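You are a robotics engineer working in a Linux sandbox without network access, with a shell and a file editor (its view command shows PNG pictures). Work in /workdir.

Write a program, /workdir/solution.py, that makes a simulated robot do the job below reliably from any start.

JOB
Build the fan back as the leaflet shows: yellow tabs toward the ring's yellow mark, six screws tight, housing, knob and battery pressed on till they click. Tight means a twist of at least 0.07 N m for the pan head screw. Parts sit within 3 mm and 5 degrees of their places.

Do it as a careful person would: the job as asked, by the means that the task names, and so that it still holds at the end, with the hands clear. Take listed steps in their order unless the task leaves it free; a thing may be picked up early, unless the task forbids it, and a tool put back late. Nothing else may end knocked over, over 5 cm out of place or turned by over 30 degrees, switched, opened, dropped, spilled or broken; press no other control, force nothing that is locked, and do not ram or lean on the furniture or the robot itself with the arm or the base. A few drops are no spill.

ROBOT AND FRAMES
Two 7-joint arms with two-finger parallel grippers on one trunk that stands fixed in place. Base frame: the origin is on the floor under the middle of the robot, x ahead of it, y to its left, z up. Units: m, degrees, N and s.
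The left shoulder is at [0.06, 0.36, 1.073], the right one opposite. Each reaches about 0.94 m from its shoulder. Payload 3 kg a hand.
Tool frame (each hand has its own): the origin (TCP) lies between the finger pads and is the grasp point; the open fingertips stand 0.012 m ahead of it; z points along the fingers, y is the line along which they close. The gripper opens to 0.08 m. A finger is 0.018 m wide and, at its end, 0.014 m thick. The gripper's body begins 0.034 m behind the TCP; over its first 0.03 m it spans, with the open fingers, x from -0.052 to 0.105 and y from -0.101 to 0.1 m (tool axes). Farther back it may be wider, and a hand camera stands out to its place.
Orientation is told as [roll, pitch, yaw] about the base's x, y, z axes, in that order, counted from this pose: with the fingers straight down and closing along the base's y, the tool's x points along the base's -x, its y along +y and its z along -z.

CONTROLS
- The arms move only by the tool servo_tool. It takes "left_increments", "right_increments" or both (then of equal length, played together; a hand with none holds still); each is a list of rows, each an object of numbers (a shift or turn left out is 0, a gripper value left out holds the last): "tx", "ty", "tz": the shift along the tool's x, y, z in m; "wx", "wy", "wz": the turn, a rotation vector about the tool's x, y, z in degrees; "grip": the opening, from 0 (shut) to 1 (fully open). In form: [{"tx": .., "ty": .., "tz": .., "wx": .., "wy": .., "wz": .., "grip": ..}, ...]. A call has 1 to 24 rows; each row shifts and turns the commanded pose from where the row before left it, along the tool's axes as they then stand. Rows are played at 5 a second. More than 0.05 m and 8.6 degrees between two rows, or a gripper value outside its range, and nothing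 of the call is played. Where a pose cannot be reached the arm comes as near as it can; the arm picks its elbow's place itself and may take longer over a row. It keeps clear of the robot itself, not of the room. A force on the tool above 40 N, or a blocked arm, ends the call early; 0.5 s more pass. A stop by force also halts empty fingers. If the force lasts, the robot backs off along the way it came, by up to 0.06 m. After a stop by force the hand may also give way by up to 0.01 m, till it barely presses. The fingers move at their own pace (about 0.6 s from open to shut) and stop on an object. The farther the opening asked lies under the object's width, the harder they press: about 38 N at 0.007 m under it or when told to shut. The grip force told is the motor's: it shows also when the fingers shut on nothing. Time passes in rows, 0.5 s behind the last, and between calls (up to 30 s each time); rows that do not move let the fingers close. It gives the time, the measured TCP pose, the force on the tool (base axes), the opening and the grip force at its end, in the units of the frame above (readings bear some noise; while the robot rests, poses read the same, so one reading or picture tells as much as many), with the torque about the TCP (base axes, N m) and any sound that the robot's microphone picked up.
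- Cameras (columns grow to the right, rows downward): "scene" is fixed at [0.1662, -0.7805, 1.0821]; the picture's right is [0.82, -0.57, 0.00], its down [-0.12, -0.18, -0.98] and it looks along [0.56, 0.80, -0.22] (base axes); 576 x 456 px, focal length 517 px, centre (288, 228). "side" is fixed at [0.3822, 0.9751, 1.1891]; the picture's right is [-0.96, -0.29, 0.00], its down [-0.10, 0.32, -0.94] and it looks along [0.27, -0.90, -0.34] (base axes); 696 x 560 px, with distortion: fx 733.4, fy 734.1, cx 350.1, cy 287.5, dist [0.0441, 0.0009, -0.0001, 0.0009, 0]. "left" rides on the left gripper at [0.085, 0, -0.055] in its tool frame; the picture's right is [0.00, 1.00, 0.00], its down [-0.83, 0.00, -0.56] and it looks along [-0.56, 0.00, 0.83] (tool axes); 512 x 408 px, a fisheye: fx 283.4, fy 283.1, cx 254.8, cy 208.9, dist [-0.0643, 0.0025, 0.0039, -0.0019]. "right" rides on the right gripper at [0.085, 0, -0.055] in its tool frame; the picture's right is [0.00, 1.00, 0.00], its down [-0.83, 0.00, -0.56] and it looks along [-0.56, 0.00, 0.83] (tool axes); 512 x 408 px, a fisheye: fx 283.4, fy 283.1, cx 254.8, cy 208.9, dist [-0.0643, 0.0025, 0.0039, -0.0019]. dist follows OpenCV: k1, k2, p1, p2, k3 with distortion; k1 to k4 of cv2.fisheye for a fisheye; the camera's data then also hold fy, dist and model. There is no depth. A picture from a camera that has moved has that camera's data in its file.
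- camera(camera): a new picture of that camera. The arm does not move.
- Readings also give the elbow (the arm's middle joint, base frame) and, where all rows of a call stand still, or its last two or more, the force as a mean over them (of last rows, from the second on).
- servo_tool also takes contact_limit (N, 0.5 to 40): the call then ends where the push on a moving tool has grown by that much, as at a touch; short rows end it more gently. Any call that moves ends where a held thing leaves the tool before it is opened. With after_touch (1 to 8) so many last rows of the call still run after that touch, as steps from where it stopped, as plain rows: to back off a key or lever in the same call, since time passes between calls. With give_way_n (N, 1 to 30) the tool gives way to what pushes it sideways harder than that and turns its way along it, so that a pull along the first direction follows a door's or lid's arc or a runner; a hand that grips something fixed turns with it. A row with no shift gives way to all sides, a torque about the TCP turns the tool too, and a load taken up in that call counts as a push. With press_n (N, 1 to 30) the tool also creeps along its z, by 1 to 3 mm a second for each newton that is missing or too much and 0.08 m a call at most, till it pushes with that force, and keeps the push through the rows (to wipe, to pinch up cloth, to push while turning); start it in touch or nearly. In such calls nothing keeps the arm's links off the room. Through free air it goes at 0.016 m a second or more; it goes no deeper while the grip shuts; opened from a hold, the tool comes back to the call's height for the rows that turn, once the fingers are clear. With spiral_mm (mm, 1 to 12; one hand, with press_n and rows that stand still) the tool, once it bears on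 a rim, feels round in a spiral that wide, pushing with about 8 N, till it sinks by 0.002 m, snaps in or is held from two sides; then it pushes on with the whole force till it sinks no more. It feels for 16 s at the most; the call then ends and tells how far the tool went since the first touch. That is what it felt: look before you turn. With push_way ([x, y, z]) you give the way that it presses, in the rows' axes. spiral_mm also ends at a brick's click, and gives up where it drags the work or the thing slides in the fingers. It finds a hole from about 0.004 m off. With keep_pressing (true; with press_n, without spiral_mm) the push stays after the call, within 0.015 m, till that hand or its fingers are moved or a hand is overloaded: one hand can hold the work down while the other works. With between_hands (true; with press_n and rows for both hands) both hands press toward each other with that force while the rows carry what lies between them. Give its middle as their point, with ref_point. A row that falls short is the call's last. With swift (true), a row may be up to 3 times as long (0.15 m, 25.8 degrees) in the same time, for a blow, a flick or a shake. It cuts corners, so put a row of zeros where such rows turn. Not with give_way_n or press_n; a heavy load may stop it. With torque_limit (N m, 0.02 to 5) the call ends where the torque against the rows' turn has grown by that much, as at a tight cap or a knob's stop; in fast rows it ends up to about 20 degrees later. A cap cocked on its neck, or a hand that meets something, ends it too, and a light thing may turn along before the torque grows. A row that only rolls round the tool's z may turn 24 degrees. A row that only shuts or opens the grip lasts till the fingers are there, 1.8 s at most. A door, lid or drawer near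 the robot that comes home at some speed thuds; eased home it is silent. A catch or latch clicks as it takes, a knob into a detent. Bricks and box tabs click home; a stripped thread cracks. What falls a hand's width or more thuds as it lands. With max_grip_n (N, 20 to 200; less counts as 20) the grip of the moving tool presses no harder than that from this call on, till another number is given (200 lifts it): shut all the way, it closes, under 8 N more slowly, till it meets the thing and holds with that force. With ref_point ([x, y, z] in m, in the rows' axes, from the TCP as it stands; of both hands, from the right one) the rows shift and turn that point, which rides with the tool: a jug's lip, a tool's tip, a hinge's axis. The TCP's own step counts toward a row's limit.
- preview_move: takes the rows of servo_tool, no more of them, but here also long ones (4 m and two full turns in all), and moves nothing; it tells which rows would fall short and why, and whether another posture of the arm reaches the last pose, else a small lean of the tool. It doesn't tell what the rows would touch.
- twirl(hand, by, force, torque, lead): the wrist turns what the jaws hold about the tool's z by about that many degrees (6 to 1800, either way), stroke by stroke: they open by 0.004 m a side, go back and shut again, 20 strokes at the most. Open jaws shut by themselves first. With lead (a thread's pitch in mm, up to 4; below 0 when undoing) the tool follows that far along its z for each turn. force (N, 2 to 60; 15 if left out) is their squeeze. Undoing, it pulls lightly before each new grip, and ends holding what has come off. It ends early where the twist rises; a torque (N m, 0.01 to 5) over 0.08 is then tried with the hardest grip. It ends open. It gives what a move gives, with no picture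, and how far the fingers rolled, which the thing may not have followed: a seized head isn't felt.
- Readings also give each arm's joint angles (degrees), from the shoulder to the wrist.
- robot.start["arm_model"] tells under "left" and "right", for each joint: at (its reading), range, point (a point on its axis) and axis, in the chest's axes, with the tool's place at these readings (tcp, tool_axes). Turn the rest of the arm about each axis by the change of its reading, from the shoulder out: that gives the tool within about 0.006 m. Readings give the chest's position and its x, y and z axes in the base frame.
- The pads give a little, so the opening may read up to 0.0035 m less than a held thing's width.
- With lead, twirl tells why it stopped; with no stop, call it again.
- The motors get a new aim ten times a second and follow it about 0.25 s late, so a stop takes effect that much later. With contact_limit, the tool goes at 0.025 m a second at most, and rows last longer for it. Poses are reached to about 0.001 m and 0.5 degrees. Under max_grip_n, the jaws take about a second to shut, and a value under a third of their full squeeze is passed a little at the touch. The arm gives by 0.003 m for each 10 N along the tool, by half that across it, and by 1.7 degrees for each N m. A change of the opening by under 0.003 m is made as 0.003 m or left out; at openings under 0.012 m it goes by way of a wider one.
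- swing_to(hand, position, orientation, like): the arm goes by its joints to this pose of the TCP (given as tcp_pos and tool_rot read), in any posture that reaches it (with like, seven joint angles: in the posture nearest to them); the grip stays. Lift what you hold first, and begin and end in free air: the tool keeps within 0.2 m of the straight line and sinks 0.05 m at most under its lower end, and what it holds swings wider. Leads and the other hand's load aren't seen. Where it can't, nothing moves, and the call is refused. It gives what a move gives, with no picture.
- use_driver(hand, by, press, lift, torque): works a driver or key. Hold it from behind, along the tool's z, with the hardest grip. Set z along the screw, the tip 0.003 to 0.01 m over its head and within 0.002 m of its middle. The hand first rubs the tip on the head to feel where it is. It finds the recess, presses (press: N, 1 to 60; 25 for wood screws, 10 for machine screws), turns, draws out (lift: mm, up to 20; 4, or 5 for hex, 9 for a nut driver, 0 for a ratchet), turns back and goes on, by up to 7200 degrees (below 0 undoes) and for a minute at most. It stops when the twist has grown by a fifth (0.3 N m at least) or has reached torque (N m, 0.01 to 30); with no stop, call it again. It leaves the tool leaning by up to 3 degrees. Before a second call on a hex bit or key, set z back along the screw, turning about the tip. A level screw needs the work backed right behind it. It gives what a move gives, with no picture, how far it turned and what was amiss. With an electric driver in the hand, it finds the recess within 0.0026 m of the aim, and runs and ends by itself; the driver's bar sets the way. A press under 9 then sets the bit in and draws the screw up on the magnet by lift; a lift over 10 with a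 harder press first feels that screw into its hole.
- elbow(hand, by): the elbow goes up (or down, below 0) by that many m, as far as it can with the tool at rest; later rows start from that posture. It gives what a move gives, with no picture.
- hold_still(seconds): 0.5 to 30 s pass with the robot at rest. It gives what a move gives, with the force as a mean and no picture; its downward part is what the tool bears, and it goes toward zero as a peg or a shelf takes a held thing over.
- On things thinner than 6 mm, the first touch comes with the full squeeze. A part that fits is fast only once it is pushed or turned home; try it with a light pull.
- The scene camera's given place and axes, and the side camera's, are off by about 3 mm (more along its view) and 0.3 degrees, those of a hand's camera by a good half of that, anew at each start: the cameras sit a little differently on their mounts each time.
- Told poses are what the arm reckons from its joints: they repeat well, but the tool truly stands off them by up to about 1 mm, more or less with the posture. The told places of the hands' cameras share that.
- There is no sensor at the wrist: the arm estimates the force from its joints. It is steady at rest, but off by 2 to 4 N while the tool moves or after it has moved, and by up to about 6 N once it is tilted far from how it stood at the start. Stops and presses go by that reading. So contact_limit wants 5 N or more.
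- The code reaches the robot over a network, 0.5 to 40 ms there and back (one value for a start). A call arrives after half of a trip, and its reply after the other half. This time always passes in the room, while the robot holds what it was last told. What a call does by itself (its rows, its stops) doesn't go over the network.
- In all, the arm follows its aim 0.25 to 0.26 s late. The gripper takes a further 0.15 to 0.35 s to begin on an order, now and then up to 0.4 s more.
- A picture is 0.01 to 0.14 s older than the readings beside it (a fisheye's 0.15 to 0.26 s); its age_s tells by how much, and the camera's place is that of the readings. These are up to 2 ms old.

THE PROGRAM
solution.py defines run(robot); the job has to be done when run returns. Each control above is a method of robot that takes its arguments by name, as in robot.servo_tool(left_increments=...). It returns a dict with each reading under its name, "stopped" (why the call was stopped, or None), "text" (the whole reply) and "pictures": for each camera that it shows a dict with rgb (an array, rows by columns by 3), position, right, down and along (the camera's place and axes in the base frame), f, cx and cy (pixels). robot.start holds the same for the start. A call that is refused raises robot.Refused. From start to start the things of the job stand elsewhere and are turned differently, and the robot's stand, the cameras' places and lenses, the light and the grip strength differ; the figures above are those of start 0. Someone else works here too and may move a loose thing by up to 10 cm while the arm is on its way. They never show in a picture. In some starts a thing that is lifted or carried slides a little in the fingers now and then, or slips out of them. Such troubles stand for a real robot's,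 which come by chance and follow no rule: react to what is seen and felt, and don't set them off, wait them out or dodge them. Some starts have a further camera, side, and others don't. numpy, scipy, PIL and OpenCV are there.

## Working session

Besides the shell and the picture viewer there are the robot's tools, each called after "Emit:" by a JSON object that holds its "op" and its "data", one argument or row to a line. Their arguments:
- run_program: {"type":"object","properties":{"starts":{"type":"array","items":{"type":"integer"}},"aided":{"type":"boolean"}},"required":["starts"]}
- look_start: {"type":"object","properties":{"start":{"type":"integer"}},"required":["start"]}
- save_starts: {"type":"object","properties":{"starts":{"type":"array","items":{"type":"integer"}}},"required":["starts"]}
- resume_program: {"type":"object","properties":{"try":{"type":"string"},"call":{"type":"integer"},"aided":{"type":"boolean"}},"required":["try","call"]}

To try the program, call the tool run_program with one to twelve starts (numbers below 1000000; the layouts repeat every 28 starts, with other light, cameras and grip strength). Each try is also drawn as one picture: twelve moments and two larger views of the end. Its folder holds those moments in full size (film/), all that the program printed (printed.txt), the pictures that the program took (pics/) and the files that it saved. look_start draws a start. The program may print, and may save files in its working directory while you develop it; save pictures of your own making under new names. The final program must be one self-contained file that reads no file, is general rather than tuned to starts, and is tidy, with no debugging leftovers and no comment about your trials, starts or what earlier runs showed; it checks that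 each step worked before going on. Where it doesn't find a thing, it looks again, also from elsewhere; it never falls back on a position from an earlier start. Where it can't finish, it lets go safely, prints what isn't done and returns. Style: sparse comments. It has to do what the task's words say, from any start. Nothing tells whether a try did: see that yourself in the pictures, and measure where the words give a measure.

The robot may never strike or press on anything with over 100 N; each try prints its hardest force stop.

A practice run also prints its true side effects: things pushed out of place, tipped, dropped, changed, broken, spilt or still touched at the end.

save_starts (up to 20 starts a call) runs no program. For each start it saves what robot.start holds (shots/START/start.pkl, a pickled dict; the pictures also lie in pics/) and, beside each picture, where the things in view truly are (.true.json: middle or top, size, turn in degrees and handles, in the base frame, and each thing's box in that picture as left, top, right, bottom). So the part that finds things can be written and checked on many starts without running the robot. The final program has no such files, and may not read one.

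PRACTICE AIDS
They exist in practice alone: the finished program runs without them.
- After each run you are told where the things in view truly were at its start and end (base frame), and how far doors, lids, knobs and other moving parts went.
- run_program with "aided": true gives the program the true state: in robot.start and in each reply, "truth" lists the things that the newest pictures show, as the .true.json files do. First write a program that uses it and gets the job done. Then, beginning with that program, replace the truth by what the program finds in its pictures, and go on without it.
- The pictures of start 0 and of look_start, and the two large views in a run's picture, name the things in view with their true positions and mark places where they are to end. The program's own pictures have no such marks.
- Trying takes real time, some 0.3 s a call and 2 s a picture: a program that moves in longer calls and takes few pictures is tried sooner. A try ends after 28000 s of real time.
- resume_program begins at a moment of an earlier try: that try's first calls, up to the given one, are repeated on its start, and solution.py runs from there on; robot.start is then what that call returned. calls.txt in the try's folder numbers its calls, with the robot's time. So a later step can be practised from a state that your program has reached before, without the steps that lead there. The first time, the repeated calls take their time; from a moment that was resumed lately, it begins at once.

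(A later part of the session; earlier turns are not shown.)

View /workdir/v/a.png

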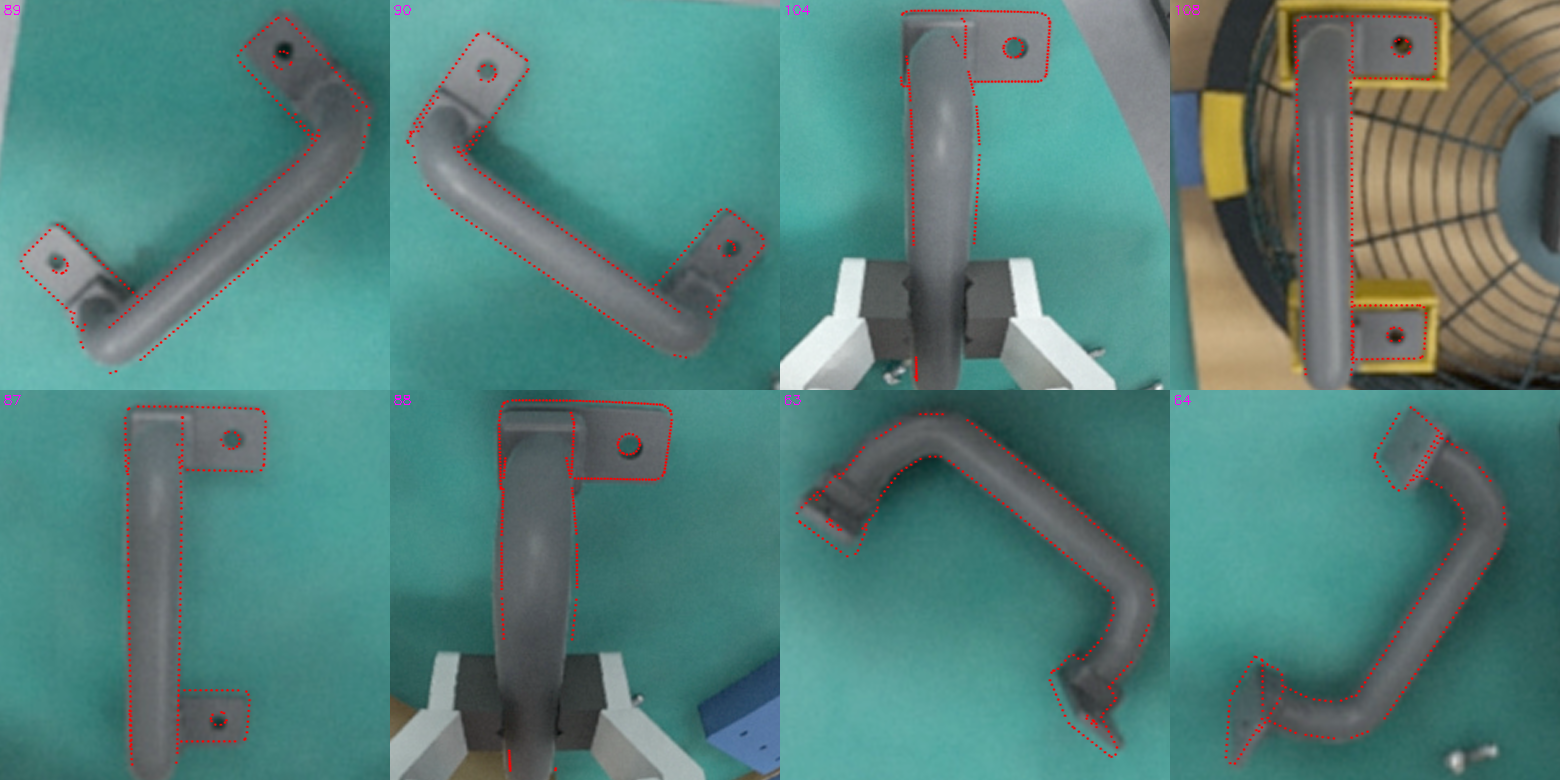

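```bash
cd /workdir && wc -l prog/* && cat build.py
```

```text
   355 prog/a_geom.py
    61 prog/b_view.py
   390 prog/b_wsight.py
   198 prog/c_arm.py
   233 prog/d_plan.py
   357 prog/e_work.py
   579 prog/f_job.py
    91 prog/z_dev.py
  2264 total
"""build.py final | dev [stop=STEP] [resume=RUNDIR:CALL]"""
import sys, glob, re, pickle, base64, zlib
src=''.join(open(f).read() for f in sorted(glob.glob('/workdir/prog/[a-y]_*.py')))
o=dict(a.split('=') for a in sys.argv[2:])
if sys.argv[1]=='final':
    src=''.join(l for l in src.splitlines(True) if not l.lstrip().startswith('note('))
else:
    res=None
    if 'resume' in o:
        d,c=o['resume'].split(':'); s=[s for s in pickle.load(open(glob.glob(f'/workdir/runs/{d}/states.pkl')[0],'rb'))['states'] if s['calls']==int(c)][0]
        res=base64.b64encode(zlib.compress(pickle.dumps(s))).decode()
    src+=f'\nSTOP={o.get("stop")!r}\nRESUME={res!r}\n'+open('/workdir/prog/z_dev.py').read()
if 'exp' in o: src+=open('/workdir/exp/'+o['exp']+'.py').read()
compile(src,'s','exec'); open('/workdir/solution.py','w').write(src); print(len(src.splitlines()),'lines')
```

```bash
cd /workdir && cat prog/a_geom.py prog/b_view.py
```

```text
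"""Builds the fan back: guard, four screws, handle, two screws, housing, knob and battery."""
from collections import namedtuple
from contextlib import suppress
from functools import cached_property, lru_cache
from itertools import islice, pairwise, product

import cv2
import numpy as np
from scipy import ndimage
from scipy.optimize import minimize
from scipy.spatial import ConvexHull
from scipy.spatial.transform import Rotation

BENCH = 0.75
UP = np.array([0.0, 0.0, 1.0])
FINGERS_DOWN = np.diag([-1.0, 1.0, -1.0])


class Setback(Exception):
    """A step went wrong and may be tried again."""


class NoGrasp(Setback):
    """A thing cannot be taken where it is thought to lie."""


class NoRoom(Setback):
    """There is no free way to a pose."""


class Refusal(Setback):
    """The robot did not accept a call."""


class GiveUp(Exception):
    """The job cannot be finished."""


# Poses are 4 x 4 matrices, lengths metres, angles degrees.

def pose(place=(0, 0, 0), axes=np.eye(3)):
    result = np.eye(4)
    result[:3, :3], result[:3, 3] = axes, place
    return result


def turn(vector):
    return Rotation.from_rotvec(vector, degrees=True).as_matrix()


def flat(place, yaw=0.0):
    return pose(place, turn(UP * yaw))


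def tool_axes(yaw, pitch=0.0, roll=0.0):
    return Rotation.from_euler('xyz', [roll, pitch, yaw], degrees=True).as_matrix() @ FINGERS_DOWN


def tool_angles(tool):
    return Rotation.from_matrix(tool[..., :3, :3] @ FINGERS_DOWN).as_euler('xyz', degrees=True)


def inverse(frame):
    return np.linalg.inv(frame)


def apply(frame, points):
    points = np.asarray(points, float)
    offset = frame[..., :3, 3] if points.ndim == 1 else frame[..., None, :3, 3]
    return points @ np.swapaxes(frame[..., :3, :3], -1, -2) + offset


def shifted(frame, by):
    result = np.array(frame)
    result[..., :3, 3] += by
    return result


def at_height(frame, height):
    result = np.array(frame)
    result[..., 2, 3] = height
    return result


def swivelled(frame, point, vector):
    return pose(point, turn(vector)) @ pose(-np.asarray(point)) @ frame


def yaw_of(frame):
    return np.degrees(np.arctan2(frame[..., 1, 0], frame[..., 0, 0]))


def levelled(frame, height):
    return flat([*frame[:2, 3], height], yaw_of(frame))


def angle_between(a, b):
    trace = np.sum(a[..., :3, :3] * b[..., :3, :3], (-1, -2))
    return np.degrees(np.arccos(np.clip((trace - 1) / 2, -1, 1)))


def length(vector):
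    return np.linalg.norm(vector, axis=-1)


def apart(a, b):
    return length(a[..., :3, 3] - b[..., :3, 3])


def wrap(angle, period=360.0):
    return (angle + period / 2) % period - period / 2


# Weights on log(r, g, b) that rise from a solid's surroundings to the solid.
ANY = (0.0, 0.0, 0.0)
DARK = (-0.33, -0.34, -0.33)
LIGHT = (0.33, 0.34, 0.33)
WARM = (1.4, -0.7, -0.7)
YELLOW = (0.9, 0.5, -1.0)
BLUE = (-0.3, -1.3, 1.8)
STEEL = (-0.3, 0.0, 1.2)


class Solid:
    """A convex piece. Its outline is looked for in pictures if it has a tone."""

    def __init__(self, points, tone=None, opaque=True):
        self.points, self.tone, self.opaque = np.array(points, float), tone, opaque
        hull = ConvexHull(self.points)
        self.planes = np.unique(hull.equations.round(6), axis=0)
        edges = [(np.delete(hull.simplices[i], k), (i, j))
                 for i, row in enumerate(hull.neighbors) for k, j in enumerate(row)
                 if i < j and hull.equations[i, :3] @ hull.equations[j, :3] < 0.9999]
        self.ends = self.points[[ends for ends, _ in edges]]
        self.sides = hull.equations[[list(sides) for _, sides in edges]]

    def moved(self, frame):
        return Solid(apply(frame, self.points), self.tone, self.opaque)

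    def distance(self, points):
        return (points @ self.planes[:, :3].T + self.planes[:, 3]).max(-1)

    def outline(self, eye):
        facing = self.sides @ np.append(eye, 1) > 0
        return self.ends[facing[:, 0] != facing[:, 1]]

    def hides(self, points, eye, margin):
        start = points @ self.planes[:, :3].T + self.planes[:, 3] - margin
        slope = (eye - points) @ self.planes[:, :3].T + 1e-12
        crossing = -start / slope
        return np.where(slope < 0, crossing, 0).max(1) < np.where(slope > 0, crossing, 1).min(1)


# The builders below take millimetres.

def box(x, y, z, tone=None, corner=0.0):
    outline = [(x[i] - np.sign(i - .5) * corner * (1 - np.cos(a)), y[j] - np.sign(j - .5) * corner * (1 - np.sin(a)))
               for i in (0, 1) for j in (0, 1) for a in np.radians([0, 45, 90])]
    return Solid(np.array([(*point, level) for point in outline for level in z]) / 1000, tone)


def lathe(profile, tone=None, at=(0, 0), facets=20, opaque=True):
    angles = np.arange(facets) * 2 * np.pi / facets
    points = [(at[0] + r * np.cos(a), at[1] + r * np.sin(a), z) for z, r in profile for a in angles]
    return Solid(np.array(points) / 1000, tone, opaque)


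def bore(x, y, z, radius, tone=DARK):
    return lathe([(z + .25, radius), (z + .3, radius)], tone, (x, y), 12)


def rod(a, b, radius, tone=None):
    ball = np.array([v / length(v) for v in np.array(list(product((-1, 0, 1), repeat=3))) if v.any()]) * radius
    return Solid(np.vstack([ball + a, ball + b]) / 1000, tone)


def arc(radii, angles, z, tone=None):
    points = [(r * np.cos(a), r * np.sin(a), level) for r in radii for a in np.radians(angles) for level in z]
    return Solid(np.array(points) / 1000, tone)


def round_about(solids, yaws):
    return [solid.moved(flat((0, 0, 0), yaw)) for yaw in yaws for solid in solids]


def handle_half(side):
    y = 45 * side
    return [box((-18.3, 19.5), (y - 9, y + 9), (0, 2.3), ANY, 2), box((-18.3, -3.5), (y - 7.5, y + 7.5), (2, 10), ANY),
            bore(10, y, 2.3, 2.6, ANY), rod((-11, y, 8), (-11, y, 22), 6.2, ANY),
            rod((-11, y, 22), (-11, 41 * side, 33.5), 6.2, ANY),
            rod((-11, 41 * side, 33.5), (-11, 34 * side, 39), 6.2, ANY)]


# Each thing's frame has its origin under its middle. In the fan's parts, -x points to the yellow mark.
BLOCK_HOLES = [(x, y, 20) for x in (-15, 15) for y in (-30, 0, 30)]
SHAPES = {
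    'block': [box((-30, 30), (-45, 45), (0, 20), BLUE, 2), *(bore(*hole, 2.15) for hole in BLOCK_HOLES)],
    'stand': [box((-35, 35), (-95, 95), (0, 70), WARM), bore(0, 42, 70, 4.5), lathe([(70, 3), (100, 3)], at=(0, -42)),
              lathe([(100, 11), (165, 15), (188, 14), (196, 8)], YELLOW, (0, -42))],
    'driver': [Solid(np.vstack([box((-21, 21), (-21, 21), (116, 215), corner=5).points,
                                box((-17, 17), (-17, 17), (114, 220), corner=4).points]), WARM),
               lathe([(86, 9), (114, 19)]), box((-30.8, 20), (-4, 4), (98, 106), WARM), lathe([(0, .6), (5, 2.7), (86, 2.7)], ANY)],
    'jig': [box((-155, 155), (-158, 158), (0, 12), WARM, 27),
            *round_about([box((139, 151), (-21, 21), (12, 29)), box((-25, 25), (139, 158), (12, 29)),
                          *(lathe([(12, 7), (16, 7)], at=(132.5, y)) for y in (-135, 135))], (0, 180))],
    'ring': [*(arc((122, 138), (a, a + 7.5), (0, 27), DARK) for a in np.arange(0, 360, 7.5)),
             arc((122, 138), (170.2, 180, 189.8), (27.3, 29.5), YELLOW),
             *round_about([bore(130, 0, 27, 2.2), *(box((122, 138), y, (27, 31)) for y in ((-12, -9), (9, 12)))],
                          (45, 135, 225, 315))],
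    'guard': [lathe([(0, 120.5), (20, 120.5), (40, 115), (58.2, 98)], facets=48, opaque=False),
              lathe([(57, 36), (58.5, 36)], ANY, facets=32), box((-22, 22), (-18, 18), (58.9, 73.3), ANY),
              *(box((-103.3, -56.7), (y - 12.7, y + 12.7), (55, 74), YELLOW) for y in (-45, 45)),
              *round_about([box((119.7, 138), (-7.8, 7.8), (5, 6.5), STEEL), bore(130, 0, 6.5, 2.65)],
                           (45, 135, 225, 315))],
    'handle': [*handle_half(1), *handle_half(-1), rod((-11, -34, 39), (-11, 34, 39), 6.2, ANY)],
    'housing': [box((-53.5, 53.5), (-27.5, 27.5), (0, 24), ANY, 4), box((-36.5, 8.5), (-18.5, 18.5), (-.4, -.3), DARK),
                lathe([(24.4, 3), (31, 3), (33, 1.5)], LIGHT, (-36, 0), 12),
                *(box(x, (-25, 25), (24.4, 33), ANY) for x in ((-11, -6.5), (48.5, 53))),
                *(box((-11, 53), y, (24.4, 33), ANY) for y in ((-25, -20.5), (20.5, 25))),
                *(box((13, 29), (y - 1.3, y + 1.3), (24.4, 24.6), LIGHT) for y in (-10, 0, 10))],
    'knob': [lathe([(0, 11.6), (17, 11.6)], WARM), bore(0, 0, -.6, 3.3)],
    'battery': [box((-27, 27), (-20, 20), (0, 8), ANY), box((-32.5, 32.5), (-25.5, 25.5), (8, 18), ANY, 4),
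                box((-31, 31), (-24, 24), (18, 43.5), ANY, 4)],
    'screw': [lathe([(0, 1.9), (12, 1.9)], ANY, facets=12), lathe([(12, 4.1), (16, 4.1), (18, 2.7)], ANY, facets=12)],
}
DRIVER_SEAT = pose((0, 0.042, 0.006))
SHAPES['full stand'] = SHAPES['stand'] + [solid.moved(DRIVER_SEAT) for solid in SHAPES['driver']]


@lru_cache
def finger_solids(opening):
    half = opening * 500
    return round_about([box((-9, 9), (half, half + 13.5), (-8, 12)),
                        box((-10.5, 10.5), (half + 2, half + 25), (-34, -8))], (0, 180))


HAND_SOLIDS = [
    Solid([(x * s, y * t, z) for x, y, z in [(.02, .102, -.034), (.031, .104, -.075), (.031, .1, -.102)]
           for s in (-1, 1) for t in (-1, 1)]),
    box((-53, -20), (-17, 17), (-80, -41)), box((76, 113), (-16, 16), (-82, -46)),
    rod((30, 0, -105), (95, 0, -64), 9), lathe([(-100, 46), (-295, 46)], facets=12),
    box((-46, 46), (-100, 100), (-145, -105), corner=40),
]


def surface_points(solids, spacing):
    points = []
    for solid in solids:
        for a, b, c in solid.points[ConvexHull(solid.points).simplices]:
            n = int(2 * max(length(a - b), length(b - c), length(c - a)) / spacing) + 1
            i, j = np.triu_indices(n + 1)
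            points.append(a + np.outer(i, b - a) / n + np.outer(n - j, c - a) / n)
    points = np.vstack([solid.points for solid in solids] + points)
    return points[np.unique(np.round(points / spacing), axis=0, return_index=True)[1]]


def radius_of(solids):
    return max(length(solid.points[:, :2]).max() for solid in solids)


def middle_of(kind):
    points = np.vstack([solid.points for solid in SHAPES[kind]])
    return (points.min(0) + points.max(0)) / 2


@lru_cache
def shape_points(kind):
    return surface_points(SHAPES[kind], 0.012)


def grounded(kind, frames):
    """The poses shifted so that the thing's middle is over the origin and its lowest point at height 0."""
    frames = shifted(frames, -apply(frames, middle_of(kind)))
    return shifted(frames, -apply(frames, shape_points(kind)).min(-2) * UP)


# A screw's frame has its origin at the tip. `foot` is the point under its head on what bears it.

def lying_screw(foot, heading=0.0):
    return flat(foot + UP * 0.0041, heading) @ pose(axes=turn((0, -79.1, 0))) @ pose((0, 0, -0.012))


def standing_screw(foot):
    return pose(foot - UP * 0.008)


def inverted_screw(foot):
    return pose(foot + UP * 0.018, turn((180, 0, 0)))


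# The attitudes that things can rest in.
PARTS = ('guard', 'housing', 'battery', 'handle', 'knob')
TUMBLES = {'inverted': (180, 0, 0), 'left': (-90, 0, 0), 'right': (90, 0, 0), 'prone': (0, 90, 0), 'supine': (0, -90, 0)}
RESTS = {
    **{kind: np.eye(4) for kind in (*PARTS, 'driver')},
    **{f'{name} {kind}': grounded(kind, pose(axes=turn(TUMBLES[name])))
       for kind, name in product(('housing', 'battery', 'knob'), TUMBLES)},
    'prone handle': grounded('handle', pose(axes=turn((0, 122, 0)))),
    'supine handle': grounded('handle', pose(axes=turn((0, -91, 0)))),
    'lying screw': lying_screw(0), 'standing screw': standing_screw(0), 'inverted screw': inverted_screw(0),
}


def attitudes(kind):
    return [name for name in RESTS if name.endswith(kind)]


def attitude(kind, frame):
    return max(attitudes(kind), key=lambda name: RESTS[name][2, :3] @ frame[2, :3])


def settled(kind, frame):
    """The pose made level if it is about that of a part lying flat on the mat."""
    rest = RESTS[attitude(kind, frame)]
    ground = frame @ inverse(rest)
    return levelled(ground, BENCH) @ rest if ground[2, 3] < BENCH + 0.004 else frame


NOWHERE = pose((9, 9, 0))


class Thing:
    """Something on the bench. With a carrier (a hand or another thing), `local` is its pose in that."""

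    def __init__(self, kind, local=NOWHERE, solids=None):
        self.kind, self.local, self.carrier = kind, local, None
        self.solids = SHAPES[kind] if solids is None else solids

    @property
    def pose(self):
        return self.local if self.carrier is None else self.carrier.pose @ self.local

    @property
    def place(self):
        return self.pose[:3, 3]

    @property
    def attitude(self):
        return attitude(self.kind, self.pose)

    @property
    def fallen(self):
        return self.kind in PARTS and self.attitude != self.kind

    @property
    def lost(self):
        return self.local is NOWHERE

    def put(self, frame, carrier=None):
        self.local, self.carrier = frame if carrier is None else inverse(carrier.pose) @ frame, carrier

    def rides_on(self, other):
        if isinstance(self.carrier, Thing) and self.carrier.rides_on(other):
            return True
        return other is not None and other in (self, self.carrier)


LENS = pose((0.085, 0, -0.055), turn((0, -34.22, 0)) @ turn((0, 0, 90)))


class View:
    """A picture from a hand's fisheye camera."""

    def __init__(self, picture, opening, lens_shift):
        self.rgb = np.ascontiguousarray(picture['rgb']).astype(np.float32)
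        self.axes = Rotation.from_matrix(np.array([picture[k] for k in ('right', 'down', 'along')]).T).as_matrix()
        self.tool, self.opening = pose(picture['position'], self.axes) @ inverse(LENS), opening
        self.eye = apply(self.tool, LENS[:3, 3] + lens_shift)
        self.focal = np.array([picture['f'], picture['fy']])
        self.centre = np.array([picture['cx'], picture['cy']]) - 0.5
        self.bend = np.array([*picture['dist'][3::-1], 1.0])
        self.log = np.log(cv2.GaussianBlur(self.rgb, (0, 0), 0.7) + 14)
        self.daylight = np.median(self.log[-8:, 200:312])

    def pixel(self, points):
        seen = (points - self.eye) @ self.axes
        radius = np.hypot(seen[..., 0], seen[..., 1]) + 1e-12
        angle = np.minimum(np.arctan2(radius, seen[..., 2]), 1.5)
        return seen[..., :2] * (angle * np.polyval(self.bend, angle ** 2) / radius)[..., None] * self.focal + self.centre

    def ray(self, pixels):
        offset = (pixels - self.centre) / self.focal
        angle = radius = length(offset) + 1e-12
        for _ in range(8):
            angle = radius / np.polyval(self.bend, np.minimum(angle, 1.5) ** 2)
        return np.concatenate([offset * (np.sin(angle) / radius)[..., None], np.cos(angle)[..., None]], -1) @ self.axes.T

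    def point(self, pixels, height):
        ray = self.ray(pixels)
        return self.eye + ray * ((height - self.eye[2]) / ray[..., 2])[..., None]

    def frames(self, pixels, border=3):
        inside = np.all((pixels >= border) & (pixels < np.array(self.rgb.shape[1::-1]) - border), -1)
        return inside & (length((pixels - self.centre) / self.focal) < 0.95)

    @cached_property
    def open_pixels(self):
        """1 where the picture shows the room, 0 where it shows the hand itself or nothing."""
        pixels = np.dstack(np.meshgrid(*map(np.arange, self.rgb.shape[1::-1])))
        mask = self.frames(pixels).astype(np.uint8)
        mask[(self.ray(pixels) @ self.tool[:3, :3]) @ (0.36, 0, 0.93) < 0] = 0
        for solid in finger_solids(self.opening):
            cv2.fillConvexPoly(mask, cv2.convexHull(self.pixel(apply(self.tool, solid.points)).astype(np.int32)), 0)
        return cv2.erode(mask, np.ones((7, 7), np.uint8)).astype(np.float32)

    @cached_property
    def colours(self):
        red, blue = self.log[..., 0] - self.log[..., 1], self.log[..., 2] - self.log[..., 1]
        light = self.log.mean(2) - self.daylight
        tests = {'blue': (blue > 0.19) & (red < -0.15), 'mat': red < -0.36, 'orange': red > 0.33,
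                 'yellow': blue < -0.66, 'wood': (blue < -0.2) & (red > 0), 'pale': light > -0.12, 'grey': red < 9}
        label = np.argmax(list(tests.values()), 0)
        return {name: (label == i) * self.open_pixels for i, name in enumerate(tests)}

    def sample(self, image, points):
        return cv2.remap(image, self.pixel(points).astype(np.float32), None, cv2.INTER_LINEAR)
```

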